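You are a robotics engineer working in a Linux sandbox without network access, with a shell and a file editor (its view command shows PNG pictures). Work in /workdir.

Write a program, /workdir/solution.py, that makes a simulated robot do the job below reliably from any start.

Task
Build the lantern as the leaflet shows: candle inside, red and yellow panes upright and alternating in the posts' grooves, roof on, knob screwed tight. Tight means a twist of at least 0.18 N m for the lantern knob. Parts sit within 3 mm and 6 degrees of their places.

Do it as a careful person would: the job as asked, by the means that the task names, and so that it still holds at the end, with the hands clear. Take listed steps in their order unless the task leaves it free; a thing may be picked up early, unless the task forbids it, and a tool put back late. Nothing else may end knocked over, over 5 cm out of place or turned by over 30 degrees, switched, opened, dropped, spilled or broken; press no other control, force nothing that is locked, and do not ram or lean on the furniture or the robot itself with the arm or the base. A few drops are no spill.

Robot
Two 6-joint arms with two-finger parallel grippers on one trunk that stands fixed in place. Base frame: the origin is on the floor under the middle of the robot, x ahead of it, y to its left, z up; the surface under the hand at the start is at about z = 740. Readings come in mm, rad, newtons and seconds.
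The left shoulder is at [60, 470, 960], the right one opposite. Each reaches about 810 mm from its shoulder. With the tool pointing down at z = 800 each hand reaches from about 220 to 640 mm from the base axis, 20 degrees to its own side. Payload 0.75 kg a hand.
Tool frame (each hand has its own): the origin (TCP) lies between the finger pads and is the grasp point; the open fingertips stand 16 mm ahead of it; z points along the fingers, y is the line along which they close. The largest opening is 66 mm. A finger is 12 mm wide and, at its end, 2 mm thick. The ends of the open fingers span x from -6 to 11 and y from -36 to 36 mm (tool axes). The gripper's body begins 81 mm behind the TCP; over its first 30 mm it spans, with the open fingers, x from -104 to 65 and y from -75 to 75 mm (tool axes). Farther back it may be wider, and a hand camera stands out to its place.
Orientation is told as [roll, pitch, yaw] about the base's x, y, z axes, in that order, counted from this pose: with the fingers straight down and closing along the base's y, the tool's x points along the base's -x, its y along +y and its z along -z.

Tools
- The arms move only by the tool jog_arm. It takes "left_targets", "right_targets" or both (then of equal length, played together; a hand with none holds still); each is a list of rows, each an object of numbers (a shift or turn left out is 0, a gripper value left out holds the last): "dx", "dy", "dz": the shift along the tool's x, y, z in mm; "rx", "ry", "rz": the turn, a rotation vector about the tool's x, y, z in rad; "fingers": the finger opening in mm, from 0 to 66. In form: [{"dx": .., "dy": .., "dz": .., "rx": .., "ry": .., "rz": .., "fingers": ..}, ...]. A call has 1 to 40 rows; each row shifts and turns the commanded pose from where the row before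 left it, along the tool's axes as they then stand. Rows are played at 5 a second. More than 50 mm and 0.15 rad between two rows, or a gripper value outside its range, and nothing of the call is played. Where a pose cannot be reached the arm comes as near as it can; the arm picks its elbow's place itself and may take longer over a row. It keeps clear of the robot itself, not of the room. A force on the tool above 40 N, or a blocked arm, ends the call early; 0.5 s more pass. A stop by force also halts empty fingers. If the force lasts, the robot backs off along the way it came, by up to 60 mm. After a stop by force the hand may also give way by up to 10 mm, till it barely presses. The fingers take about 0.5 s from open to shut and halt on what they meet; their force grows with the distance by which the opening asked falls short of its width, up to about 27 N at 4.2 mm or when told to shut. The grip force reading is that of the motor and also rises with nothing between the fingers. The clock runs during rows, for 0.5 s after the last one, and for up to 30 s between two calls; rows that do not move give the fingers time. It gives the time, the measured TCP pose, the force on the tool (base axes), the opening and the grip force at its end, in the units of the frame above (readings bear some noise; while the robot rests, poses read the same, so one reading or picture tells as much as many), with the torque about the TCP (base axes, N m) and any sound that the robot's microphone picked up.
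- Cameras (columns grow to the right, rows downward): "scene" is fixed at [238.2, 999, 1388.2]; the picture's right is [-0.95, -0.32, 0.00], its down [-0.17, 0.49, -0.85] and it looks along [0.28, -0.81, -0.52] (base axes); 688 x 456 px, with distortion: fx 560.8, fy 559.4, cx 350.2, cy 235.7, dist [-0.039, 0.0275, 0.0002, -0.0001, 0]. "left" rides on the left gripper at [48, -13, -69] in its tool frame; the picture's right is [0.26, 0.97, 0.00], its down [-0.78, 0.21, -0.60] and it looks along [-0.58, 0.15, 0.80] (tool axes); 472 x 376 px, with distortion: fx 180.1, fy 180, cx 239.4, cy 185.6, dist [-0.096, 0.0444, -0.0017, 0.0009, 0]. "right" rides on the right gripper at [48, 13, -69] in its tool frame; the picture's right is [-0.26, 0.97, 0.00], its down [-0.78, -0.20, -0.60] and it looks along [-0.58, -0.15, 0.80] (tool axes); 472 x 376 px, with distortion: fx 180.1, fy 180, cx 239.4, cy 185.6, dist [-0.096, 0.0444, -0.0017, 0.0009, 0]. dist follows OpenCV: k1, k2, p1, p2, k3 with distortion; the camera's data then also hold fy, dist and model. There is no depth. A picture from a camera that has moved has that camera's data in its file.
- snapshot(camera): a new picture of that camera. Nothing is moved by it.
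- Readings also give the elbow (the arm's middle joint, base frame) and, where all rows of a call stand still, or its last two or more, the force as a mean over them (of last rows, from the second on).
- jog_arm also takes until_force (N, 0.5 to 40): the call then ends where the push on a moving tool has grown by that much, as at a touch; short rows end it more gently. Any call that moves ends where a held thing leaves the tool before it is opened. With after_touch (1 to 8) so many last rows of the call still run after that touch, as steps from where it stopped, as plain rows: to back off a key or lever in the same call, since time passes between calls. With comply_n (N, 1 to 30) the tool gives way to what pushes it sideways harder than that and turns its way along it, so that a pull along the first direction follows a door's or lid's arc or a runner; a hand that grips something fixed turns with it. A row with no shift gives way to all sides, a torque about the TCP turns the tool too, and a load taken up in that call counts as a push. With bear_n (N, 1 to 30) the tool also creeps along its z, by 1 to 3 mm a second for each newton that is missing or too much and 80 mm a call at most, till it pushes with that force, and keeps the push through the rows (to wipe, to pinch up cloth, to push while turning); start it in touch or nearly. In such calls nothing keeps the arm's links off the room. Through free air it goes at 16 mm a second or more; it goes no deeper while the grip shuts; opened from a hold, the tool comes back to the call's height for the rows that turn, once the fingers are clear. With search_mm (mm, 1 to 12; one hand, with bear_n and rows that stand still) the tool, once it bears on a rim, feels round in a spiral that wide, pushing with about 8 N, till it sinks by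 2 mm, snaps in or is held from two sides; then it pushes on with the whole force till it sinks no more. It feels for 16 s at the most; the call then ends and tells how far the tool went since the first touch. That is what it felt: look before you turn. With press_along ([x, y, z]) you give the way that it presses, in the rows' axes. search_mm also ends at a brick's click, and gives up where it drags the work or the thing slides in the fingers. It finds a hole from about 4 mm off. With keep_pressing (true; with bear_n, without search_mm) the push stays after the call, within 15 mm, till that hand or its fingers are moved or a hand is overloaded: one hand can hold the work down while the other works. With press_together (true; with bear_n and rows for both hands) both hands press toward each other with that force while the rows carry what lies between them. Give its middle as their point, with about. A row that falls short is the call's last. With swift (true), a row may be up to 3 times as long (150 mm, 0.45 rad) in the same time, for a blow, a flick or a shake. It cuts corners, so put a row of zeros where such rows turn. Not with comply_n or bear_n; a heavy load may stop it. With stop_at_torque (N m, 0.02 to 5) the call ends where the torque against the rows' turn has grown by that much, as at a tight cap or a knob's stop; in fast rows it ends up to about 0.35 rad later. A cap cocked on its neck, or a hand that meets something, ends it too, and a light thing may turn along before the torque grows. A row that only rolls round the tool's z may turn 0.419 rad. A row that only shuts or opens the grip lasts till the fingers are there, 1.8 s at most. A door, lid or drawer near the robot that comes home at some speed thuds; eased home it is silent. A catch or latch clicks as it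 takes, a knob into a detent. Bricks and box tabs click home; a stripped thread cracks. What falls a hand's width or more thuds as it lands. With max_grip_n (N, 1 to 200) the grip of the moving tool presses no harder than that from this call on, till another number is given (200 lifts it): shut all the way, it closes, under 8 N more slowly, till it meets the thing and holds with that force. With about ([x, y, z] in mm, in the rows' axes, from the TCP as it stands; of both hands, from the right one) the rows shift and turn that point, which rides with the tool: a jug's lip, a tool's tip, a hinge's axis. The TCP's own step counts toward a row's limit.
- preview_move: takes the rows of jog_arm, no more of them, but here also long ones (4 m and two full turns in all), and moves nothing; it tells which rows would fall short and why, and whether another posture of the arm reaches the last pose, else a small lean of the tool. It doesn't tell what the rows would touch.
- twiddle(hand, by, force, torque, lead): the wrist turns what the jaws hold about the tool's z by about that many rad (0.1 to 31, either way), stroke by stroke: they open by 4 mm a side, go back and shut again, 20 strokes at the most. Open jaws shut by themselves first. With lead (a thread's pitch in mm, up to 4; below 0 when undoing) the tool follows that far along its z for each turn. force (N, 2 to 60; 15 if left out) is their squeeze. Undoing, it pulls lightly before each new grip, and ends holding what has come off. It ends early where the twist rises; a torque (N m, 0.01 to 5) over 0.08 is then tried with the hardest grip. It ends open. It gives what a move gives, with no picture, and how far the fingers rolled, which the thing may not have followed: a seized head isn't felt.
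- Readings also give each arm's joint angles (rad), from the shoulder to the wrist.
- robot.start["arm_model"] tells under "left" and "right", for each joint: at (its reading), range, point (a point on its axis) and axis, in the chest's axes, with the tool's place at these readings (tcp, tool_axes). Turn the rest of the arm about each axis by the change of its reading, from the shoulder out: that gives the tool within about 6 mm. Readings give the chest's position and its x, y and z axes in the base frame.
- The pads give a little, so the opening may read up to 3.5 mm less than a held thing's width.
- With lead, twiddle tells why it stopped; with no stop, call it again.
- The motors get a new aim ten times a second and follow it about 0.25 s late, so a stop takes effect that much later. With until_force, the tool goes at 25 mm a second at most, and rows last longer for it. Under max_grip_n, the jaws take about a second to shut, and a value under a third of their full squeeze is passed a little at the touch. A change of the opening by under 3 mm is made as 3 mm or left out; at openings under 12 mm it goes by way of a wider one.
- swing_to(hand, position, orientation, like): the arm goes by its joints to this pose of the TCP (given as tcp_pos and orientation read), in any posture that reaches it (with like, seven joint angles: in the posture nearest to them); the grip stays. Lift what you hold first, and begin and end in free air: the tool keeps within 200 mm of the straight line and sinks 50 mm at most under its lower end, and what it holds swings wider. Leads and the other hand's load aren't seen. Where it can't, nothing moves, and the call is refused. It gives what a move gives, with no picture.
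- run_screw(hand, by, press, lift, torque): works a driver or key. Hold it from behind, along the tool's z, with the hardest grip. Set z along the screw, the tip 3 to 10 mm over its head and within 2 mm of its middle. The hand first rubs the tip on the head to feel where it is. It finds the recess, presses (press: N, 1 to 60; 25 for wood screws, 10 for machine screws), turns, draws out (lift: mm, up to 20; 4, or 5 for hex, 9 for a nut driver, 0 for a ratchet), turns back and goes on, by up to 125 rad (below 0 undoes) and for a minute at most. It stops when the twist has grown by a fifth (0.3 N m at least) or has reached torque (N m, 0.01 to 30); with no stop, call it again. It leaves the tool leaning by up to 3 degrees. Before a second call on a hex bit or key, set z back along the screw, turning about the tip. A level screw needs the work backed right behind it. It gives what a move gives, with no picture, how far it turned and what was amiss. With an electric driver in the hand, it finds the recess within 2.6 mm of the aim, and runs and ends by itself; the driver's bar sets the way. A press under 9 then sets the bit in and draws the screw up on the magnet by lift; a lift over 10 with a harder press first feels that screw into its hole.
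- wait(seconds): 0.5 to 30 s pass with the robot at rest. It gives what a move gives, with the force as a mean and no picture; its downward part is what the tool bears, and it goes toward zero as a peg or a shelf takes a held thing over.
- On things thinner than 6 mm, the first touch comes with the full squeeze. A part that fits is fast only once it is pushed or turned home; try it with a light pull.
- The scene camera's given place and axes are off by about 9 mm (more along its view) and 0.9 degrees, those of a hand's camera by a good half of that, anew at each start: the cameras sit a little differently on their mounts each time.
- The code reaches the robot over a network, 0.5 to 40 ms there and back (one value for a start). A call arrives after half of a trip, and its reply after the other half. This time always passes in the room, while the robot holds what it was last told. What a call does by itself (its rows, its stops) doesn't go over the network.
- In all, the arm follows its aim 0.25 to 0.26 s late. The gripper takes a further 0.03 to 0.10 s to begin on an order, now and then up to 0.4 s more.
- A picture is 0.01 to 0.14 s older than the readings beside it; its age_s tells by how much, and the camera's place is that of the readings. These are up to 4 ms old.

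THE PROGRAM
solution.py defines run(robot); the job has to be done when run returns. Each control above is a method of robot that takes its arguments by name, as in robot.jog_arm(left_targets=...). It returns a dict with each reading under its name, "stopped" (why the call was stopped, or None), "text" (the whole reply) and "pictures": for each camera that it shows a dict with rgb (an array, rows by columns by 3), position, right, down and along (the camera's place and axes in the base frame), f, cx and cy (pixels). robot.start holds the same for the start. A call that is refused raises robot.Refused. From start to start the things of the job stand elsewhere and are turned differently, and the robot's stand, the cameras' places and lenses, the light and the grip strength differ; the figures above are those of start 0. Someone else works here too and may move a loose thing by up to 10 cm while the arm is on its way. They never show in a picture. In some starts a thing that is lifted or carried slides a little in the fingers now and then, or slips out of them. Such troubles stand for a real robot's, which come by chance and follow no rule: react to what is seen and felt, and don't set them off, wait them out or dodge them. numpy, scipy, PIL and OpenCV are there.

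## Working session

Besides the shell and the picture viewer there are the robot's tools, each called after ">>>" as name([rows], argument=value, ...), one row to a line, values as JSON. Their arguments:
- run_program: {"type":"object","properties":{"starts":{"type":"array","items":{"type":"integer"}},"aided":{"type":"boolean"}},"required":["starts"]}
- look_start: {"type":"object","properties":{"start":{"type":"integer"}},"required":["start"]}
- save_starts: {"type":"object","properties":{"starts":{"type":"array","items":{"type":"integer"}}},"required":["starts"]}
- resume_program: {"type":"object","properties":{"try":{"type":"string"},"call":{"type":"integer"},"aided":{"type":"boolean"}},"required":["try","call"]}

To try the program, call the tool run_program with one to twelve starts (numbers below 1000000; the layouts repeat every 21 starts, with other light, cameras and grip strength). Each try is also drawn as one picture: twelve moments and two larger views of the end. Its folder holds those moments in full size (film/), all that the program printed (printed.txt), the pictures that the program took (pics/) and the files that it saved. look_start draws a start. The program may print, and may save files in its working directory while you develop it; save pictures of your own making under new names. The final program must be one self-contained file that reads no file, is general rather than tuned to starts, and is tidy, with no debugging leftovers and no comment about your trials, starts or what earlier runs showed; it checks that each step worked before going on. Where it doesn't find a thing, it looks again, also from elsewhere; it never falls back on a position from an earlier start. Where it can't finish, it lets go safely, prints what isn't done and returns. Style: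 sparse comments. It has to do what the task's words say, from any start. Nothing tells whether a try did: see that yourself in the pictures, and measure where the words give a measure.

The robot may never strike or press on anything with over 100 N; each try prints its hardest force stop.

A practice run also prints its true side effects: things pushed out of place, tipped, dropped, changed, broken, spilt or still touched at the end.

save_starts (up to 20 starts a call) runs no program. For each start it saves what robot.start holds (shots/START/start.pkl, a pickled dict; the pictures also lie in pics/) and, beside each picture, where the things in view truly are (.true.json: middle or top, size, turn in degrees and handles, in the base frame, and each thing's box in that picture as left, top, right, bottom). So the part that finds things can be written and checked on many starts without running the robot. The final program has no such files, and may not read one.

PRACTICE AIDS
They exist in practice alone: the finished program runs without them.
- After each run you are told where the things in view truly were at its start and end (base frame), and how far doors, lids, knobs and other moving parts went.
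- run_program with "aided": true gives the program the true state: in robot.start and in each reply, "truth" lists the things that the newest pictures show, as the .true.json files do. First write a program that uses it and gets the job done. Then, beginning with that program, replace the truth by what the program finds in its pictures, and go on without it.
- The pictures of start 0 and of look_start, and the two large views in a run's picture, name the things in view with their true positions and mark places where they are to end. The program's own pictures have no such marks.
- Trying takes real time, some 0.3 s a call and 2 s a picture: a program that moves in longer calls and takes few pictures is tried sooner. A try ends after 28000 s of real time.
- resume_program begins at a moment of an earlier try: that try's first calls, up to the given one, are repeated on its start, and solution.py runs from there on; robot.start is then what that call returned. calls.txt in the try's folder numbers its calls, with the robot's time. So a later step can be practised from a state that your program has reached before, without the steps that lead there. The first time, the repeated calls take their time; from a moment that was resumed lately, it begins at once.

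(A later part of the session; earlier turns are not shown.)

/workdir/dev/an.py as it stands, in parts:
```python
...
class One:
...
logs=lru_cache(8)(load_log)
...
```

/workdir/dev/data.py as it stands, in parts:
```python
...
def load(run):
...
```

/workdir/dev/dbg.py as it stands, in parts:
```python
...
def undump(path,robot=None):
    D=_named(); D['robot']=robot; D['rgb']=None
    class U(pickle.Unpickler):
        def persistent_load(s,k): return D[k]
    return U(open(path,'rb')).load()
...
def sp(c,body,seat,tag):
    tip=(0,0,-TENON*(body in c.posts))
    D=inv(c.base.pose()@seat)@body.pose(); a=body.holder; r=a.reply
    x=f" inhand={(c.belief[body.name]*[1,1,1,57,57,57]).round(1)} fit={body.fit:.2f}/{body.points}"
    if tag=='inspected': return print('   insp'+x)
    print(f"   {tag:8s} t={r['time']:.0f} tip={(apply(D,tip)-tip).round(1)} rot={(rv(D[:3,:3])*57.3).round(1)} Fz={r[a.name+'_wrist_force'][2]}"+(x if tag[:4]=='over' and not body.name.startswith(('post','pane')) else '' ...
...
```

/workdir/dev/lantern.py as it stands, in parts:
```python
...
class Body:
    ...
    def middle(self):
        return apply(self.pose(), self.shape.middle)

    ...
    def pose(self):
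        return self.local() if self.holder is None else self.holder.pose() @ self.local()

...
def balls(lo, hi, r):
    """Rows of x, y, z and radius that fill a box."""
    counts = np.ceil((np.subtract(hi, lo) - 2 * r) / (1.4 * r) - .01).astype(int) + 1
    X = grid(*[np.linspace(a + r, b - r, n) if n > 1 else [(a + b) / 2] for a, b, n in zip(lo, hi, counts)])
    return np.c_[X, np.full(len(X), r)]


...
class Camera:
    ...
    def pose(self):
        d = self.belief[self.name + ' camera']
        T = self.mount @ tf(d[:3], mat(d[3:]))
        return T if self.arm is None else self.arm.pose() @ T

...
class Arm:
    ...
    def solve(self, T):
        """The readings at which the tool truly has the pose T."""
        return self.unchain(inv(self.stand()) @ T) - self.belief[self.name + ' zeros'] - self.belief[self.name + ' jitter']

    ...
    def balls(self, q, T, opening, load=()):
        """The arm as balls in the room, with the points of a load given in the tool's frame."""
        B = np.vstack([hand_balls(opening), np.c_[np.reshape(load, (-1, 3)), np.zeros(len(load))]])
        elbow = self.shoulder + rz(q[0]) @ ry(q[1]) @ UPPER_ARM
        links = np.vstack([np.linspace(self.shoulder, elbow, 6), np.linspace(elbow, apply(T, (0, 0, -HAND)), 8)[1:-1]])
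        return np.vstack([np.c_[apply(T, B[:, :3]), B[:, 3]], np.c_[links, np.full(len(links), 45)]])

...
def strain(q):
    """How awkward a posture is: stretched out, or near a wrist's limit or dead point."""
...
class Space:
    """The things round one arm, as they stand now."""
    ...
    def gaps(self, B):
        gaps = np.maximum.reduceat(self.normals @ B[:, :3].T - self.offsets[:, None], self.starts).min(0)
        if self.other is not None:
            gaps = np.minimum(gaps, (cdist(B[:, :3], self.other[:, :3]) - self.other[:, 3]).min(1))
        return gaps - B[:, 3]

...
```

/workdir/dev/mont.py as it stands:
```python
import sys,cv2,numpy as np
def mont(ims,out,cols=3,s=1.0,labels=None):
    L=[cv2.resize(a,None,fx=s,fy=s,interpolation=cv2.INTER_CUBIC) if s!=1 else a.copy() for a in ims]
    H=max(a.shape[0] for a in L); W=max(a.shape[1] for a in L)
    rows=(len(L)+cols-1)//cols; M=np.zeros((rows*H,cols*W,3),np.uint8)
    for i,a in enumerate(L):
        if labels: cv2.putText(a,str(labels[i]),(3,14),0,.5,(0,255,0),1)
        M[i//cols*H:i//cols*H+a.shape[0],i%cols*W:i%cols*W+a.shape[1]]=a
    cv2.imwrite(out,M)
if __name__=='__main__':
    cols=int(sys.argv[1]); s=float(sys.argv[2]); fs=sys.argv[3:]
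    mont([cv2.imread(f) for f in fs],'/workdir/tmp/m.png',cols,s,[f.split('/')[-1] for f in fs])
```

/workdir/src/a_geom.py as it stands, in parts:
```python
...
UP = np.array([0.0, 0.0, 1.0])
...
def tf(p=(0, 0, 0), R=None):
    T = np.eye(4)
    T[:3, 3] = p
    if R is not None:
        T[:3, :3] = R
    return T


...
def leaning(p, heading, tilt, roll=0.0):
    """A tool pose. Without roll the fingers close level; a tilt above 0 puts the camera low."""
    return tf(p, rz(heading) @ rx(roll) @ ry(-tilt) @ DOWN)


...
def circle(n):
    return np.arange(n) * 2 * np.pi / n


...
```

View /workdir/runs/032_start26/film.png

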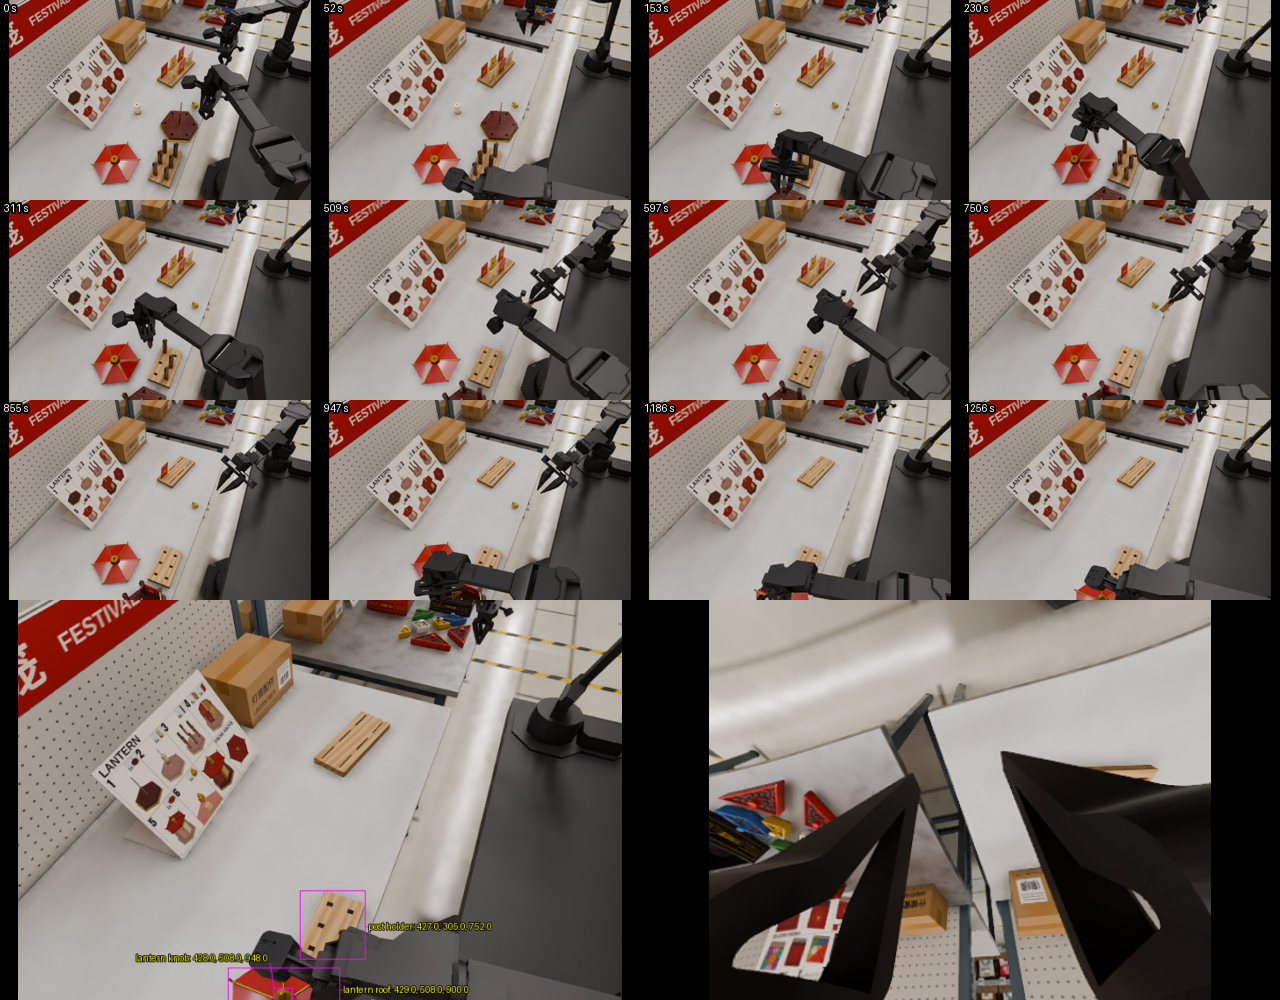

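>>> run_program(starts=[42,22,28,51,32,33])

```text
start 42: the program ran to its end; ended at 2087 s after 1597 calls; force stops 0; side effects: none; picture: runs/033_start42/film.png
truly, at the start (base frame, mm): lantern base middle [613.0, 146.0, 840.0], turned -8.0 degrees; battery candle middle [643.0, -92.0, 775.0], turned 0.0 degrees; lantern post middle [364.0, 408.0, 811.0], turned -175.0 degrees; lantern post middle [369.0, 354.0, 811.0], turned -175.0 degrees; lantern post middle [374.0, 299.0, 811.0], turned -175.0 degrees; lantern post middle [413.0, 413.0, 811.0], turned -175.0 degrees; lantern post middle [419.0, 358.0, 811.0], turned -175.0 degrees; lantern post middle [424.0, 304.0, 811.0], turned -175.0 degrees; yellow lantern pane middle [354.0, 11.0, 802.0], turned -82.0 degrees; red lantern pane middle [366.0, -81.0, 802.0], turned -82.0 degrees; yellow lantern pane middle [379.0, -173.0, 802.0], turned -82.0 degrees; red lantern pane middle [417.0, 20.0, 802.0], turned -82.0 degrees; yellow lantern pane middle [430.0, -72.0, 802.0], turned -82.0 degrees; red lantern pane middle [443.0, -164.0, 802.0], turned -82.0 degrees; lantern roof middle [671.0, 443.0, 768.0], turned -77.0 degrees; lantern knob middle [564.0, -122.0, 754.0], turned 33.0 degrees
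truly, at the end (base frame, mm): lantern base middle [434.0, 180.0, 840.0], turned 74.0 degrees; lantern post middle [364.0, 162.0, 817.0], turned -165.0 degrees; lantern post middle [484.0, 129.0, 817.0], turned -45.0 degrees; lantern post middle [415.0, 110.0, 817.0], turned -106.0 degrees; yellow lantern pane middle [390.0, 136.0, 824.0], turned -45.0 degrees; red lantern pane middle [449.0, 119.0, 824.0], turned 15.0 degrees; lantern roof middle [434.0, 179.0, 900.0], turned -105.0 degrees; lantern knob middle [434.0, 180.0, 948.0], turned -160.0 degrees; post holder middle [393.0, 356.0, 752.0], turned -85.0 degrees
  TROUBLE 1241 the knob does not come tight @tighten
  TROUBLE 1375 the knob does not come tight @tighten
  TROUBLE 1508 the knob does not come tight @tighten
END n=1597 t=2086.8 cpu=186

start 22: the program ran to its end; ended at 1190 s after 588 calls; force stops 0; side effects: none; picture: runs/033_start22/film.png
truly, at the start (base frame, mm): lantern base middle [545.0, 167.0, 840.0], turned -120.0 degrees; battery candle middle [320.0, 146.0, 775.0], turned -98.0 degrees; lantern post middle [338.0, 455.0, 811.0], turned 179.0 degrees; lantern post middle [337.0, 400.0, 811.0], turned 179.0 degrees; lantern post middle [336.0, 345.0, 811.0], turned 179.0 degrees; lantern post middle [388.0, 454.0, 811.0], turned 179.0 degrees; lantern post middle [387.0, 399.0, 811.0], turned 179.0 degrees; lantern post middle [386.0, 344.0, 811.0], turned 179.0 degrees; yellow lantern pane middle [380.0, -83.0, 802.0], turned -64.0 degrees; red lantern pane middle [421.0, -166.0, 802.0], turned -64.0 degrees; yellow lantern pane middle [462.0, -250.0, 802.0], turned -64.0 degrees; red lantern pane middle [437.0, -55.0, 802.0], turned -64.0 degrees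; yellow lantern pane middle [478.0, -138.0, 802.0], turned -64.0 degrees; red lantern pane middle [519.0, -222.0, 802.0], turned -64.0 degrees; lantern roof middle [591.0, 455.0, 768.0], turned 92.0 degrees; lantern knob middle [684.0, -180.0, 754.0], turned 49.0 degrees
truly, at the end (base frame, mm): lantern base middle [457.0, 199.0, 840.0], turned -163.0 degrees; lantern post middle [388.0, 178.0, 817.0], turned -163.0 degrees; lantern post middle [441.0, 128.0, 817.0], turned -103.0 degrees; lantern post middle [510.0, 149.0, 817.0], turned -45.0 degrees; red lantern pane middle [476.0, 139.0, 824.0], turned 17.0 degrees; yellow lantern pane middle [415.0, 153.0, 824.0], turned 137.0 degrees; lantern roof middle [457.0, 199.0, 900.0], turned 17.0 degrees; lantern knob middle [457.0, 199.0, 948.0], turned 52.0 degrees; post holder middle [362.0, 399.0, 752.0], turned -91.0 degrees
  TROUBLE 405 the roof is not where it was @mount_roof/fit/fetch/move/moved
  TROUBLE 442 the knob is not where it was @mount_knob/mount/fit/fetch/take/sight/sight
END n=588 t=1189.8 cpu=136

start 28: the program ran to its end; ended at 194 s after 92 calls; force stops 2, the hardest at 40 N; side effects: none; picture: runs/033_start28/film.png
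truly, at the start (base frame, mm): lantern base middle [632.0, -113.0, 840.0], turned 81.0 degrees; battery candle middle [342.0, -133.0, 775.0], turned 167.0 degrees; lantern post middle [359.0, 394.0, 811.0], turned 176.0 degrees; lantern post middle [355.0, 339.0, 811.0], turned 176.0 degrees; lantern post middle [352.0, 284.0, 811.0], turned 176.0 degrees; lantern post middle [409.0, 390.0, 811.0], turned 176.0 degrees; lantern post middle [405.0, 335.0, 811.0], turned 176.0 degrees; lantern post middle [402.0, 280.0, 811.0], turned 176.0 degrees; yellow lantern pane middle [404.0, -50.0, 802.0], turned -92.0 degrees; red lantern pane middle [401.0, -143.0, 802.0], turned -92.0 degrees; yellow lantern pane middle [399.0, -236.0, 802.0], turned -92.0 degrees; red lantern pane middle [468.0, -52.0, 802.0], turned -92.0 degrees; yellow lantern pane middle [465.0, -145.0, 802.0], turned -92.0 degrees; red lantern pane middle [463.0, -238.0, 802.0], turned -92.0 degrees; lantern roof middle [606.0, 158.0, 768.0], turned -103.0 degrees; lantern knob middle [595.0, -351.0, 754.0], turned 68.0 degrees
truly, at the end (base frame, mm): lantern base middle [591.0, -143.0, 851.0], turned 82.0 degrees; battery candle middle [342.0, -133.0, 775.0], turned 167.0 degrees; lantern post middle [359.0, 394.0, 811.0], turned 176.0 degrees; lantern post middle [355.0, 339.0, 811.0], turned 176.0 degrees; lantern post middle [352.0, 284.0, 811.0], turned 176.0 degrees; lantern post middle [409.0, 390.0, 811.0], turned 176.0 degrees; lantern post middle [405.0, 335.0, 811.0], turned 176.0 degrees; lantern post middle [402.0, 280.0, 811.0], turned 176.0 degrees; yellow lantern pane middle [404.0, -50.0, 802.0], turned -92.0 degrees; red lantern pane middle [401.0, -143.0, 802.0], turned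 -92.0 degrees; yellow lantern pane middle [399.0, -236.0, 802.0], turned -92.0 degrees; red lantern pane middle [468.0, -52.0, 802.0], turned -92.0 degrees; yellow lantern pane middle [465.0, -145.0, 802.0], turned -92.0 degrees; red lantern pane middle [463.0, -238.0, 802.0], turned -92.0 degrees; lantern roof middle [606.0, 158.0, 768.0], turned -103.0 degrees; lantern knob middle [595.0, -351.0, 754.0], turned 68.0 degrees
  TROUBLE 84 a part is out of reach @arrange/shift/bring_within_reach
  TROUBLE 86 a part is out of reach @arrange/shift/bring_within_reach
Not done: candle, posts, panes, roof, knob, tightening; a part is out of reach.
END n=92 t=194.2 cpu=59

start 51: the program ran to its end; ended at 1354 s after 635 calls; force stops 8, the hardest at 40 N; side effects: none; picture: runs/033_start51/film.png
truly, at the start (base frame, mm): lantern base middle [578.0, -15.0, 840.0], turned -110.0 degrees; battery candle middle [721.0, -214.0, 775.0], turned -169.0 degrees; lantern post middle [500.0, 284.0, 811.0], turned 180.0 degrees; lantern post middle [500.0, 229.0, 811.0], turned 180.0 degrees; lantern post middle [500.0, 174.0, 811.0], turned 180.0 degrees; lantern post middle [550.0, 283.0, 811.0], turned 180.0 degrees; lantern post middle [550.0, 228.0, 811.0], turned 180.0 degrees; lantern post middle [550.0, 173.0, 811.0], turned 180.0 degrees; yellow lantern pane middle [500.0, -228.0, 802.0], turned -94.0 degrees; red lantern pane middle [493.0, -321.0, 802.0], turned -94.0 degrees; yellow lantern pane middle [486.0, -414.0, 802.0], turned -94.0 degrees; red lantern pane middle [564.0, -233.0, 802.0], turned -94.0 degrees; yellow lantern pane middle [557.0, -325.0, 802.0], turned -94.0 degrees; red lantern pane middle [550.0, -418.0, 802.0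], turned -94.0 degrees; lantern roof middle [714.0, 258.0, 768.0], turned -83.0 degrees; lantern knob middle [646.0, -256.0, 754.0], turned -55.0 degrees
truly, at the end (base frame, mm): lantern base middle [533.0, 430.0, 840.0], turned -18.0 degrees; lantern post middle [548.0, 360.0, 817.0], turned -78.0 degrees; lantern post middle [601.0, 408.0, 817.0], turned -18.0 degrees; lantern post middle [479.0, 382.0, 817.0], turned -138.0 degrees; lantern post middle [464.0, 453.0, 817.0], turned 160.0 degrees; yellow lantern pane middle [513.0, 371.0, 824.0], turned 162.0 degrees; red lantern pane middle [575.0, 384.0, 824.0], turned 42.0 degrees; red lantern pane middle [472.0, 418.0, 824.0], turned 102.0 degrees; lantern roof middle [533.0, 430.0, 900.0], turned -78.0 degrees; lantern knob middle [533.0, 430.0, 948.0], turned -126.0 degrees; pane holder middle [528.0, -323.0, 751.0], turned -94.0 degrees
  TROUBLE 69 the left arm was stopped: stopped in row 9 (left hand): the force on the tool passed its limit at
  TROUBLE 73 the left arm was stopped: stopped in row 8 (left hand): the force on the tool passed its limit at
  TROUBLE 86 the base is not where it was @watch
END n=635 t=1353.6 cpu=175

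start 32: the program ran to its end; ended at 1196 s after 574 calls; force stops 0; side effects: none; picture: runs/033_start32/film.png
truly, at the start (base frame, mm): lantern base middle [527.0, 123.0, 840.0], turned 177.0 degrees; battery candle middle [382.0, -131.0, 775.0], turned -89.0 degrees; lantern post middle [400.0, 403.0, 811.0], turned 178.0 degrees; lantern post middle [398.0, 348.0, 811.0], turned 178.0 degrees; lantern post middle [396.0, 293.0, 811.0], turned 178.0 degrees; lantern post middle [450.0, 401.0, 811.0], turned 178.0 degrees; lantern post middle [448.0, 346.0, 811.0], turned 178.0 degrees; lantern post middle [446.0, 291.0, 811.0], turned 178.0 degrees; yellow lantern pane middle [500.0, -96.0, 802.0], turned -104.0 degrees; red lantern pane middle [478.0, -187.0, 802.0], turned -104.0 degrees; yellow lantern pane middle [456.0, -277.0, 802.0], turned -104.0 degrees; red lantern pane middle [562.0, -112.0, 802.0], turned -104.0 degrees; yellow lantern pane middle [540.0, -202.0, 802.0], turned -104.0 degrees; red lantern pane middle [518.0, -292.0, 802.0], turned -104.0 degrees; lantern roof middle [608.0, 379.0, 768.0], turned -93.0 degrees; lantern knob middle [707.0, -224.0, 754.0], turned 29.0 degrees
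truly, at the end (base frame, mm): lantern base middle [439.0, 136.0, 840.0], turned 139.0 degrees; lantern post middle [385.0, 183.0, 817.0], turned 139.0 degrees; red lantern pane middle [378.0, 148.0, 824.0], turned -101.0 degrees; lantern roof middle [439.0, 136.0, 900.0], turned -102.0 degrees; lantern knob middle [439.0, 136.0, 948.0], turned -155.0 degrees; post holder middle [423.0, 347.0, 752.0], turned -92.0 degrees
  TROUBLE 431 the roof sticks @mount_roof/fit/insert/push_home
END n=574 t=1196.1 cpu=159

start 33: the program ran to its end; ended at 444 s after 117 calls; force stops 1, the hardest at 40 N; side effects: none; picture: runs/033_start33/film.png
truly, at the start (base frame, mm): lantern base middle [635.0, 112.0, 840.0], turned -86.0 degrees; battery candle middle [690.0, -76.0, 775.0], turned 12.0 degrees; lantern post middle [411.0, 453.0, 811.0], turned -163.0 degrees; lantern post middle [427.0, 400.0, 811.0], turned -163.0 degrees; lantern post middle [443.0, 347.0, 811.0], turned -163.0 degrees; lantern post middle [459.0, 467.0, 811.0], turned -163.0 degrees; lantern post middle [475.0, 414.0, 811.0], turned -163.0 degrees; lantern post middle [491.0, 361.0, 811.0], turned -163.0 degrees; yellow lantern pane middle [426.0, -91.0, 802.0], turned -85.0 degrees; red lantern pane middle [433.0, -184.0, 802.0], turned -85.0 degrees; yellow lantern pane middle [441.0, -277.0, 802.0], turned -85.0 degrees; red lantern pane middle [490.0, -86.0, 802.0], turned -85.0 degrees; yellow lantern pane middle [497.0, -179.0, 802.0], turned -85.0 degrees; red lantern pane middle [504.0, -272.0, 802.0], turned -85.0 degrees; lantern roof middle [677.0, 486.0, 768.0], turned -17.0 degrees; lantern knob middle [600.0, -83.0, 754.0], turned -108.0 degrees
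truly, at the end (base frame, mm): lantern base middle [463.0, 199.0, 840.0], turned -33.0 degrees; battery candle middle [719.0, -132.0, 757.0], turned 25.0 degrees; lantern post middle [411.0, 453.0, 811.0], turned -163.0 degrees; lantern post middle [427.0, 400.0, 811.0], turned -163.0 degrees; lantern post middle [443.0, 347.0, 811.0], turned -163.0 degrees; lantern post middle [459.0, 467.0, 811.0], turned -163.0 degrees; lantern post middle [475.0, 414.0, 811.0], turned -163.0 degrees; lantern post middle [491.0, 361.0, 811.0], turned -163.0 degrees; yellow lantern pane middle [426.0, -91.0, 802.0], turned -85.0 degrees; red lantern pane middle [433.0, -184.0, 802.0], turned -85.0 degrees; yellow lantern pane middle [441.0, -277.0, 802.0], turned -85.0 degrees; red lantern pane middle [490.0, -86.0, 802.0], turned -85.0 degrees; yellow lantern pane middle [497.0, -179.0, 802.0], turned -85.0 degrees; red lantern pane middle [504.0, -272.0, 802.0], turned -85.0 degrees; lantern roof middle [677.0, 486.0, 768.0], turned -17.0 degrees; lantern knob middle [600.0, -83.0, 754.0], turned -108.0 degrees
  TROUBLE 115 the candle lies out of reach @arrange/shift/bring_within_reach/drag
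  TROUBLE 117 the candle lies out of reach @arrange/shift/bring_within_reach/drag
Not done: candle, posts, panes, roof, knob, tightening; the candle lies out of reach.
END n=117 t=None cpu=261
```

```bash
cd /workdir; grep -v "watch" runs/033_start28/out.txt | sed -n 6,24p | cut -c1-60,150-260; echo; grep -v "watch" runs/033_start33/out.txt | sed -n 6,50p | cut -c1-120
```

```text
    redness [0.25 0.68 0.31 0.63 0.3  0.59]
STEP arrange call 35
site [375. 128.] cost 3.9 now inf []
fetch base 1.7 r40 [375. 128. 740.]
    sight ['base'] 1.0 [0.74]
    sight ['base'] 5 [0.73]
    sight ['base'] 1.0 [0.72]
    sight ['base'] 5 [0.72]
   shut n=42 t=116 err=[-1.5  0.1 -0.4] w=5.8
   STOP 44 jog_arm stopped in row 17 (right hand): the forceed pose is now the m
  TROUBLE 44 the right arm was stopped: stopped in row 17 (rhe stop); the commanded pose is now the measured one @arrange/shift/set_down/go/moved
STEP arrange call 46
site [375. 128.] cost 3.8 now inf []
fetch base 0.2 r40 [375. 128. 740.]
   STOP 48 jog_arm stopped in row 10 (right hand): the forceed pose is now the m
  TROUBLE 48 the right arm was stopped: stopped in row 10 (rhe stop); the commanded pose is now the measured one @arrange/shift/set_down/go/moved
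STEP arrange call 50
site [375. 128.] cost 3.8 now inf []
  TROUBLE 50 a part is out of reach @arrange/shift/bring_wit

    redness [0.3  0.69 0.33 0.62 0.34 0.65]
STEP arrange call 35
site [457. 191.] cost 2.0 now inf []
fetch base 0.7 l-45 [457. 191. 740.]
   shut n=44 t=127 err=[-2.4  1.3  0.9] w=5.9
   STOP 46 jog_arm stopped in row 11 (left hand): the force on the tool passed its limit at 40 N (the readings are from 
  TROUBLE 46 the left arm was stopped: stopped in row 11 (left hand): the force on the tool passed its limit at 40 N (th
STEP arrange call 48
site [457. 191.] cost 1.6 now inf []
fetch base 0.3 l-45 [457. 191. 740.]
    sight ['base'] 1.0 [0.27]
    sight ['base'] 5 [0.93]
STEP arrange call 56
site [459. 197.] cost -5.6 now 0.4 []
STEP mount_candle call 57
fetch candle 10.9 r-54>l60 [459. 197. 769.]
   shut n=69 t=166 err=[-4.9  1.2  0.7] w=30.8
   STOP 71 jog_arm stopped in row 9 (right hand): the held thing left the tool; the commanded pose is now the measured o
  TROUBLE 71 the candle is not where it was @mount_candle/mount/fit/fetch/go/moved
    spot candle 0.71@[ 699. -103.] 0.71@[ 698. -103.] 0.71@[ 699. -103.]
    spot candle 0.68@[ 702. -103.] 0.68@[ 703. -103.] 0.67@[ 703. -103.]
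STEP arrange call 81
site [459. 197.] cost 24.4 now 0.4 ['candle']
  TROUBLE 81 the candle lies out of reach @arrange/shift/bring_within_reach/drag
STEP arrange call 83
site [459. 197.] cost 24.4 now 0.4 ['candle']
  TROUBLE 83 the candle lies out of reach @arrange/shift/bring_within_reach/drag
STEP arrange call 85
site [459. 197.] cost 24.4 now 0.4 ['candle']
  TROUBLE 85 the candle lies out of reach @arrange/shift/bring_within_reach/drag
STEP arrange call 87
site [459. 197.] cost 24.4 now 0.4 ['candle']
  TROUBLE 87 the candle lies out of reach @arrange/shift/bring_within_reach/drag
STEP arrange call 89
site [459. 197.] cost 24.4 now 0.4 ['candle']
  TROUBLE 89 the candle lies out of reach @arrange/shift/bring_within_reach/drag
STEP arrange call 91
site [459. 197.] cost 24.4 now 0.4 ['candle']
  TROUBLE 91 the candle lies out of reach @arrange/shift/bring_within_reach/drag
STEP arrange call 93
site [459. 197.] cost 24.4 now 0.4 ['candle']
  TROUBLE 93 the candle lies out of reach @arrange/shift/bring_within_reach/drag
STEP arrange call 95
site [459. 197.] cost 24.4 now 0.4 ['candle']
  TROUBLE 95 the candle lies out of reach @arrange/shift/bring_within_reach/drag
```

```bash
cd /workdir && grep -v "watch" runs/033_start42/out.txt | awk '/STEP mount_knob/{f=1} f' | cut -c1-150 | grep -v "sight" | sed -n '1,45p'; echo ...; tail -12 runs/033_start42/out.txt | cut -c1-150
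```

```text
STEP mount_knob call 413
fetch knob 6.9 r110>l0 [435. 176. 934.]
   shut n=421 t=839 err=[ 1.8 -0.3  0.7] w=27.8
   shut n=431 t=865 err=[ 0.3 -0.3  0.4] w=27.8
   over (0, 0) t=873 tip=[ 1.3 -1.8 11. ] rot=[ 0.1 -0.1 -0.6] Fz=0.1 inhand=[ 0.1 -0.1 -0.2  0.   0.8 -0. ] fit=0.74/78
   over (0, 0) t=875 tip=[ 1.2 -2.8 10.9] rot=[-0.3  0.  -0.2] Fz=2.9 inhand=[ 0.1 -0.2  0.1  0.1  0.6  0. ] fit=0.73/79
   over (0, 0) t=878 tip=[ 0.5 -1.7 11.3] rot=[ 0.1 -0.1 -0.3] Fz=2.9 inhand=[-0.  -0.2  0.3  0.2  0.4  0.2] fit=0.72/80
   tried    t=880 tip=[-0.4 -0.4  2.7] rot=[ 0.  0. -0.] Fz=11.4
   home     t=881 tip=[-0.1 -0.4  2.6] rot=[ 0.1 -0.2 -0.1] Fz=14.4
   seated knob [-1.4  0.2  3.7] 0.82/103
STEP tighten call 446
   knob h=8.4 friction=0.07 snug=False t=904
   knob h=7.5 friction=0.09 snug=False t=922
   knob h=6.7 friction=0.13 snug=False t=939
   knob h=6.0 friction=0.08 snug=False t=955
   knob h=5.1 friction=0.12 snug=False t=970
   knob h=4.5 friction=0.11 snug=False t=986
   knob h=4.1 friction=0.11 snug=False t=1001
   knob h=3.0 friction=0.08 snug=False t=1020
   STOP 512 jog_arm stopped in row 3 (left hand): the torque grew by the amount asked; the commanded pose is now the measured one
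   knob h=2.5 friction=0.07 snug=True t=1031
   STOP 523 jog_arm stopped in row 3 (left hand): the torque grew by the amount asked; the commanded pose is now the measured one
   knob h=2.4 friction=0.1 snug=True t=1038
   STOP 531 jog_arm stopped in row 3 (left hand): the torque grew by the amount asked; the commanded pose is now the measured one
   knob h=2.4 friction=0.11 snug=True t=1046
   STOP 539 jog_arm stopped in row 3 (left hand): the torque grew by the amount asked; the commanded pose is now the measured one
   knob h=2.3 friction=0.09 snug=True t=1054
   STOP 547 jog_arm stopped in row 2 (left hand): the torque grew by the amount asked; the commanded pose is now the measured one
   knob h=2.5 friction=0.08 snug=True t=1064
   STOP 558 jog_arm stopped in row 3 (left hand): the torque grew by the amount asked; the commanded pose is now the measured one
   knob h=2.6 friction=0.16 snug=True t=1071
   STOP 566 jog_arm stopped in row 3 (left hand): the torque grew by the amount asked; the commanded pose is now the measured one
  TROUBLE 566 the knob does not come tight @tighten
STEP tighten call 571
   knob h=2.7 friction=0.1 snug=False t=1089
   STOP 582 jog_arm stopped in row 3 (left hand): the torque grew by the amount asked; the commanded pose is now the measured one
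   knob h=2.4 friction=0.07 snug=True t=1101
   STOP 593 jog_arm stopped in row 3 (left hand): the torque grew by the amount asked; the commanded pose is now the measured one
   knob h=2.3 friction=0.07 snug=True t=1109
   STOP 602 jog_arm stopped in row 3 (left hand): the torque grew by the amount asked; the commanded pose is now the measured one
   knob h=2.4 friction=0.08 snug=True t=1119
   STOP 613 jog_arm stopped in row 3 (left hand): the torque grew by the amount asked; the commanded pose is now the measured one
   knob h=2.3 friction=0.1 snug=True t=1129
   STOP 624 jog_arm stopped in row 3 (left hand): the torque grew by the amount asked; the commanded pose is now the measured one
   knob h=2.6 friction=0.06 snug=True t=1139
...
   STOP 1532 jog_arm stopped in row 2 (left hand): the torque grew by the amount asked; the commanded pose is now the measured one
   knob h=2.2 friction=0.08 snug=True t=2021
   STOP 1540 jog_arm stopped in row 3 (left hand): the torque grew by the amount asked; the commanded pose is now the measured one
   knob h=2.4 friction=0.07 snug=True t=2029
   STOP 1549 jog_arm stopped in row 3 (left hand): the torque grew by the amount asked; the commanded pose is now the measured one
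   knob h=2.1 friction=0.11 snug=True t=2038
   STOP 1558 jog_arm stopped in row 2 (left hand): the torque grew by the amount asked; the commanded pose is now the measured one
   knob h=2.1 friction=0.09 snug=True t=2046
   STOP 1566 jog_arm stopped in row 3 (left hand): the torque grew by the amount asked; the commanded pose is now the measured one
   knob h=2.0 friction=0.08 snug=True t=2055
   torques [0.4  0.34 0.28 0.25 0.21 0.24 0.33 0.46 0.51 0.49 0.43 0.4  0.3  0.32 0.35 0.41 0.44 0.49 0.25 0.14] 32.8
END n=1597 t=2086.8 cpu=186
```

```bash
cd /workdir && for f in runs/02[78]_*/out.txt runs/03*/out.txt; do echo -n "$(echo $f | cut -d/ -f2 | sed s/start//) "; grep -A6 "^fetch candle" $f | grep "fetch\|shut" | head -2 | sed 's/fetch candle//; s/shut n=.* err=//; s/\[[^]]*\.\]$//' | tr -d '\n' | tr -s ' '; echo; done | paste - - ; cd dev; cat > x.py <<'EOF'
from an import *
run='033_start33'; d,L=logs(run)
for n in range(58,73):
    k,a,r=L[n]
    if k!='snapshot': print(n,k,len(a.get('right_targets',[])),r['time'],np.round(r['right_tcp_pos'],1),np.round(r['right_wrist_force']),np.round(r['right_joint angles'],3)*100,r['right_grip_width'],(r['stopped'] or '')[:20])
EOF
python3 x.py; grep -n "STOP\|shut" ../runs/033_start51/out.txt | head -4 | cut -c1-60
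```

```text
027_10  10.4 r-25>l72 [-1.2 -0.5 2.2] w=30.7	027_11  1.5 l-48 [ 2.6 -0.8 -0. ] w=30.8
027_6  1.2 l-48 [ 0.5 -0.3 -0. ] w=30.4	027_7  1.5 r54 [0.3 0.8 0.4] w=30.9
027_8  1.0 l-54 [ 0.3 -1.5 1.3] w=30.8	027_9  4.2 r42 [-9.8 -1.3 -3.4] w=30.8
028_12  11.4 r54>l60 [-1.1 -0.5 0.3] w=30.6	028_13  1.6 r-54 [ 0.4 -1.1 0.8] w=30.4
028_14  1.0 l-54 [0.2 0.6 0.5] w=30.7	028_15  3.0 l-48 [-0.3 0.3 0.2] w=30.7
028_16  1.1 l-48 [-0.6 -0.3 1.7] w=30.4	028_17  6.9 r-42>l60 [-0.6 -0. 1.8] w=30.6
030_1  1.1 l-48 [-0.4 -0.3 0.6] w=30.6	030_13  1.7 r-48 [ 1.3 -0.8 -0.5] w=30.7
030_15  2.9 l-48 [ 1.1 0.8 -0.2] w=30.7	030_18  3.6 r60 [0.8 2.4 1.2] w=30.6
030_19  8.3 r-48>l60 [-0.9 -1.1 1.4] w=30.8	030_3  7.9 r-60 [-1.6 -0.2 0.7] w=31.0
031_11  1.5 l-48 [ 2. -0.6 0.2] w=30.8	031_13  1.7 r-48 [-0.3 -0.9 0. ] w=30.7
031_15  3.8 l-48 [-1.4 1.1 0.6] w=30.7	031_17  6.9 r-42>l60 [-0.2 1.3 0. ] w=30.6
031_19  8.2 r-48>l60 [ 1. -0. 0.4] w=30.8	031_7  1.4 r-48 [-0.1 -0.5 1.4] w=30.9
032_26  2.9 l-54 [-1.2 -1.5 0.4] w=31.1	032_29  1.1 l-54 [ 1.1 -0.9 -0.6] w=30.6
032_31  7.3 r-42>l60 [ 3.7 0.8 -1.2] w=31.1	032_35  0.9 l-54 [-0.6 -1.1 1.2] w=30.9
032_37  1.1 l-48 [ 0.3 0.7 -0.4] w=30.4	032_39  3.7 r60 [-2. -1.7 -0.8] w=30.4
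033_22  1.0 l-48 [ 0.1 0.7 -0.6] w=30.5	033_28 
033_32  1.5 l-48 [ 0.2 -2. -0.2] w=31.0	033_33  10.9 r-54>l60 [-4.9 1.2 0.7] w=30.8
033_42  8.0 r-42>l60 [-0.2 -0.4 0.2] w=30.7	033_51  8.1 r48>l60 [-0.1 -0.7 0.2] w=30.8
58 jog_arm 40 156.1 [ 649.5 -132.7  858.9] [-10.  -4.   4.] [ 43.5  83.8   0.  119.4  88.5  38.  185.4] 52.1 
59 jog_arm 4 157.5 [ 653.8 -106.2  828.1] [-9. -5.  4.] [ 48.5  93.5   0.  113.1  96.   27.6 203.3] 52.1 
61 jog_arm 4 159.2 [668.1 -89.3 814.1] [-11.  -5.   4.] [ 49.2 104.9   0.   94.8  81.5  33.7 217.8] 52.1 
63 jog_arm 5 160.9 [682.5 -75.6 801. ] [-13.  -7.   4.] [ 50.3 117.1   0.   74.7  65.6  38.4 234.9] 52.1 
64 jog_arm 1 161.7 [681.9 -74.2 800.9] [-2. -1. -1.] [ 50.6 117.1   0.   74.7  64.2  37.9 235.6] 52.1 
65 jog_arm 1 162.4 [681.  -73.1 800.3] [ 8.  4. -1.] [ 50.6 117.1   0.   75.   66.8  37.7 234.4] 52.1 
66 jog_arm 1 163.1 [677.1 -76.6 789.4] [ 9.  4. -6.] [ 50.6 117.1   0.   77.7  66.1  37.2 234.7] 52.1 
67 jog_arm 1 163.8 [676.8 -73.9 795.6] [14.  7. -6.] [ 50.6 116.4   0.   77.7  69.6  37.5 231.8] 52.1 
68 jog_arm 1 164.6 [677.  -76.3 794.2] [ 6.  2. -5.] [ 50.6 116.1   0.   78.2  66.1  37.2 234.9] 52.1 
69 jog_arm 3 165.9 [677.6 -77.2 794.2] [5. 1. 1.] [ 50.6 116.1   0.   78.2  64.6  37.  236.7] 30.8 
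70 jog_arm 6 167.6 [677.9 -78.1 804.5] [ 7.  3. -8.] [ 50.6 114.5   0.   76.8  57.6  41.2 244. ] 30.8 
71 jog_arm 36 170.7 [682.  -76.6 921.4] [-4. -2.  0.] [ 50.6 101.4   0.   62.5  35.1  66.  270.5] 0.0 stopped in row 9 (ri
72 wait 0 172.2 [682.  -76.6 921.4] [-5. -1. -0.] [ 50.6 101.4   0.   62.5  35.1  66.  270.5] 0.0 
11:   shut n=43 t=122 err=[ 0.7 -0.2  0.1] w=5.9
12:   STOP 45 jog_arm stopped in row 14 (left hand): the for
18:   STOP 49 jog_arm stopped in row 9 (left hand): the forc
24:   STOP 53 jog_arm stopped in row 8 (left hand): the forc
```

```bash
cd /workdir/dev; grep -n "def leaning" -A12 ../src/a_geom.py; cat > x.py <<'EOF'
from an import *
run='033_start33'; d,L=logs(run)
c=undump(f'{d}/ck/c81.pkl',One(run,0))[0]; b=c.candle; arm=c.right
print(b.middle(),b.pose()[:3,2],c.span,c.belief['right stand'],c.belief['right zeros'])
top=b.middle()+16*UP; sp=Space(c,arm,[b],alone=True)
for tilt in (-25,-35,-45,-50,-55,-60,45,50,55):
    o=[]
    for h in circle(16):
        G=leaning(top+2.5*UP,h,np.radians(tilt))@tf(-TIP); q=arm.solve(G)
        if np.isfinite(q).all(): o.append(f'{q.round(2)} {strain(q):.0f} {sp.gaps(arm.balls(q,G,0)).min():.0f}')
    print(tilt,*o)
EOF
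python3 x.py; python3 -c "
import pickle;s=pickle.load(open('/workdir/shots/0/start.pkl','rb'));print(s['arm_model']['right']['range'])"
```

```text
111:def leaning(p, heading, tilt, roll=0.0):
112-    """A tool pose. Without roll the fingers close level; a tilt above 0 puts the camera low."""
113-    return tf(p, rz(heading) @ rx(roll) @ ry(-tilt) @ DOWN)
114-
115-
116-def lean_of(T):
117-    heading, roll = np.arctan2(-T[0, 1], T[1, 1]), np.arcsin(np.clip(T[2, 1], -1, 1))
118-    z = T[:3, 2] @ rz(heading) @ rx(roll)
119-    return heading, np.arctan2(z[0], -z[2]), roll
120-
121-
122-def first(pair):
123-    return pair[0]
[ 716.31 -135.26  756.8 ] [ 0.39 -0.92  0.  ] [[ 374.72 -318.73]
 [ 779.58  598.01]] [-3.45 -5.23 -3.59 -0.    0.  ] [-0.02 -0.01 -0.01  0.05  0.02 -0.07]
-25
-35
-45 [ 0.51  1.2   0.68 -0.21  0.48 -2.86] inf 20 [0.41 1.26 0.54 0.41 0.63 2.56] inf 20
-50 [ 0.62  1.32  0.48 -0.78  0.7  -2.06] inf 12 [ 0.52  1.15  0.82 -0.31  0.3  -2.75] 5 15 [0.4  1.21 0.71 0.61 0.48 2.35] inf 15
-55 [ 0.63  1.27  0.63 -1.    0.6  -1.83] inf 3 [ 0.52  1.13  0.92 -0.6   0.15 -2.46] inf 3 [0.4  1.18 0.81 0.92 0.38 2.05] inf 3
-60 [ 0.64  1.26  0.72 -1.25  0.56 -1.58] inf -10 [ 0.52  1.13  0.99 -1.7   0.08 -1.37] inf -10 [0.39 1.17 0.89 1.3  0.34 1.66] 6 -10
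45 [ 0.51  1.22  0.61 -0.19  0.52  0.27] inf 20 [ 0.42  1.31  0.44  0.37  0.69 -0.54] inf 20
50 [ 0.62  1.35  0.39 -0.73  0.74  1.02] inf 17 [ 0.52  1.16  0.77 -0.29  0.33  0.36] 5 20 [ 0.41  1.22  0.65  0.57  0.51 -0.74] inf 20
55 [ 0.63  1.28  0.58 -0.97  0.62  1.26] inf 9 [ 0.52  1.14  0.88 -0.53  0.18  0.6 ] inf 17 [ 0.4   1.19  0.78  0.86  0.4  -1.03] inf 17
[[-3.05433, 3.05433], [-1.81514, 1.22173], [0.0, 0.0], [0.03491, 3.10669], [-3.05433, 3.05433], [-1.8326, 2.19911], [-3.05433, 3.05433]]
```

```bash
cd /workdir; cat > solution.py <<'EOF'
import pickle, numpy as np
def run(robot):
    L=pickle.load(open('/workdir/runs/033_start51/log.pkl','rb'))
    rows=L[45][1]['left_targets']; f=open('out.txt','w')
    for i in range(0,40,1):
        r=robot.jog_arm(left_targets=rows[i:i+1])
        print(i,np.round(r['left_tcp_pos']).astype(int),np.round(r['left_wrist_force']).astype(int),np.round(r['left_moment'],1),(np.array(r['left_joint angles'])[[0,1,3,4,5]]*1000).astype(int),(r['stopped'] or '')[:20],file=f,flush=True)
EOF
```

```text
(no output)
```

>>> resume_program(try="033_start51", call=44)

```text
start 51: the program ran to its end; ended at 153 s after 40 calls; force stops 2, the hardest at 40 N; side effects: lantern base is still touched; picture: runs/034_start51/film.png
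truly, at the start (base frame, mm): lantern base middle [578.0, -15.0, 840.0], turned -110.0 degrees; battery candle middle [721.0, -214.0, 775.0], turned -169.0 degrees; lantern post middle [500.0, 284.0, 811.0], turned 180.0 degrees; lantern post middle [500.0, 229.0, 811.0], turned 180.0 degrees; lantern post middle [500.0, 174.0, 811.0], turned 180.0 degrees; lantern post middle [550.0, 283.0, 811.0], turned 180.0 degrees; lantern post middle [550.0, 228.0, 811.0], turned 180.0 degrees; lantern post middle [550.0, 173.0, 811.0], turned 180.0 degrees; yellow lantern pane middle [500.0, -228.0, 802.0], turned -94.0 degrees; red lantern pane middle [493.0, -321.0, 802.0], turned -94.0 degrees; yellow lantern pane middle [486.0, -414.0, 802.0], turned -94.0 degrees; red lantern pane middle [564.0, -233.0, 802.0], turned -94.0 degrees; yellow lantern pane middle [557.0, -325.0, 802.0], turned -94.0 degrees; red lantern pane middle [550.0, -418.0, 802.0], turned -94.0 degrees; lantern roof middle [714.0, 258.0, 768.0], turned -83.0 degrees; lantern knob middle [646.0, -256.0, 754.0], turned -55.0 degrees
truly, at the end (base frame, mm): lantern base middle [580.0, 94.0, 853.0], turned -110.0 degrees; battery candle middle [721.0, -214.0, 775.0], turned -169.0 degrees; lantern post middle [492.0, 306.0, 811.0], turned -170.0 degrees; lantern post middle [501.0, 252.0, 811.0], turned -170.0 degrees; lantern post middle [511.0, 198.0, 811.0], turned -170.0 degrees; lantern post middle [540.0, 315.0, 811.0], turned -170.0 degrees; lantern post middle [550.0, 261.0, 811.0], turned -170.0 degrees; lantern post middle [560.0, 207.0, 811.0], turned -169.0 degrees; yellow lantern pane middle [500.0, -228.0, 802.0], turned -94.0 degrees; red lantern pane middle [493.0, -321.0,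 802.0], turned -94.0 degrees; yellow lantern pane middle [486.0, -414.0, 802.0], turned -94.0 degrees; red lantern pane middle [564.0, -233.0, 802.0], turned -94.0 degrees; yellow lantern pane middle [557.0, -325.0, 802.0], turned -94.0 degrees; red lantern pane middle [550.0, -418.0, 802.0], turned -94.0 degrees; lantern roof middle [714.0, 258.0, 768.0], turned -83.0 degrees; post holder middle [526.0, 256.0, 752.0], turned -80.0 degrees
```

```bash
cd /workdir; cat $(ls -d runs/034*)/out.txt
```

```text
0 [566  -3 929] [ -9   9 -10] [-0.1 -0.1 -0. ] [ 806  866  805 -271  791] 
1 [566  -3 931] [ -8   7 -10] [-0.1 -0.1  0. ] [ 806  866  794 -265  806] 
2 [566  -3 938] [ -7   7 -10] [-0.1 -0.1  0. ] [ 806  866  771 -260  831] 
3 [566  -3 945] [ -7   7 -11] [-0.1 -0.1  0. ] [ 806  866  749 -257  853] 
4 [566  -2 947] [ -4   4 -12] [-0.2 -0.1  0. ] [ 806  866  740 -253  867] 
5 [566  -2 952] [ -3   3 -13] [-0.1 -0.1  0. ] [ 806  866  721 -250  888] 
6 [564  -1 951] [  6  -7 -11] [-0.2 -0.2  0. ] [ 806  866  721 -246  897] 
7 [564   0 950] [ 13 -14 -12] [-0.2 -0.1  0. ] [ 806  866  721 -244  908] 
8 [562   2 948] [ 11 -12 -14] [-0.2 -0.2  0. ] [ 806  866  719 -243  923] 
9 [560   3 948] [ 17 -17 -15] [-0.1 -0.2  0. ] [ 806  866  719 -239  934] 
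10 [558   4 944] [ 0  0 -4] [-0.1 -0.1 -0.1] [ 806  866  724 -236  942] stopped in row 1 (le
11 [557   6 940] [-2  3 -6] [-0.1 -0.1  0. ] [ 806  869  724 -236  956] 
12 [556   7 939] [ 4 -3 -8] [-0.1 -0.1  0. ] [ 806  869  724 -234  967] 
13 [555   9 938] [ 10 -10  -8] [-0.2 -0.1  0. ] [ 806  869  724 -232  979] 
14 [554  10 936] [ 13 -14  -9] [-0.2 -0.2  0. ] [ 806  869  724 -230  988] 
15 [552  12 935] [ 18 -20 -11] [-0.2 -0.1  0. ] [ 806  869  724 -229 1000] 
16 [550  13 931] [ 1 -1 -4] [-0.1  0.  -0.1] [ 806  871  728 -223 1014] stopped in row 1 (le
17 [549  15 928] [ 7 -5 -2] [-0.3 -0.1 -0.1] [ 806  873  731 -225 1018] 
18 [548  16 927] [ 15 -15  -2] [-0.2 -0.1 -0.1] [ 806  873  731 -225 1028] 
19 [546  18 926] [ 14 -15  -6] [-0.2 -0.1  0. ] [ 806  873  731 -225 1042] 
20 [543  22 925] [ 16 -18  -5] [-0.2 -0.1 -0.1] [ 806  867  738 -222 1061] 
21 [542  24 924] [ 12 -11  -8] [-0.3  0.1 -0.1] [ 806  862  745 -225 1073] 
22 [542  26 924] [ 17 -19  -5] [-0.1  0.3 -0. ] [ 805  853  764 -230 1063] 
23 [544  31 925] [ 15 -17  -8] [-0.2  0.1 -0. ] [ 803  845  780 -253 1059] 
24 [545  35 925] [ 11 -13  -8] [-0.4  0.1 -0.1] [ 801  845  780 -264 1068] 
25 [547  39 925] [ 18 -19  -6] [-0.2  0.3 -0. ] [ 798  836  796 -278 1063] 
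26 [551  44 926] [ 17 -16  -6] [-0.4  0.1 -0.1] [ 789  836  796 -281 1066] 
27 [552  48 926] [ 18 -19  -5] [-0.2  0.3 -0. ] [ 787  827  810 -297 1065] 
28 [552  51 926] [ 17 -18  -6] [-0.2  0.3 -0. ] [ 787  824  815 -307 1068] 
29 [553  53 926] [ 15 -17  -7] [-0.3  0.2 -0.1] [ 787  822  820 -321 1072] 
30 [554  56 928] [ 13 -15  -7] [-0.4  0.1 -0.1] [ 787  819  824 -335 1077] 
31 [555  60 929] [ 15 -19  -6] [-0.4  0.2 -0. ] [ 784  812  833 -340 1077] 
32 [556  63 931] [ 16 -18  -5] [-0.4  0.2 -0.1] [ 784  803  845 -358 1073] 
33 [556  66 931] [ 16 -18  -6] [-0.4  0.2 -0.1] [ 780  801  848 -361 1079] 
34 [557  69 932] [ 16 -20  -6] [-0.6  0.2 -0.2] [ 780  796  857 -374 1079] 
35 [558  72 933] [ 15 -19  -6] [-0.6  0.2 -0.1] [ 778  794  860 -386 1084] 
36 [563  82 932] [ 14 -16  -8] [-0.5  0.1 -0.2] [ 766  789  873 -400 1086] 
37 [567  92 930] [ 11 -13  -8] [-0.4  0.1 -0.1] [ 754  785  883 -415 1091] 
38 [568  93 931] [ 17 -16  -7] [-0.4  0.2 -0.1] [ 754  785  883 -422 1094] 
39 [567  97 932] [ 13 -12  -7] [-0.4  0.2 -0.2] [ 754  782  887 -436 1108] 
```

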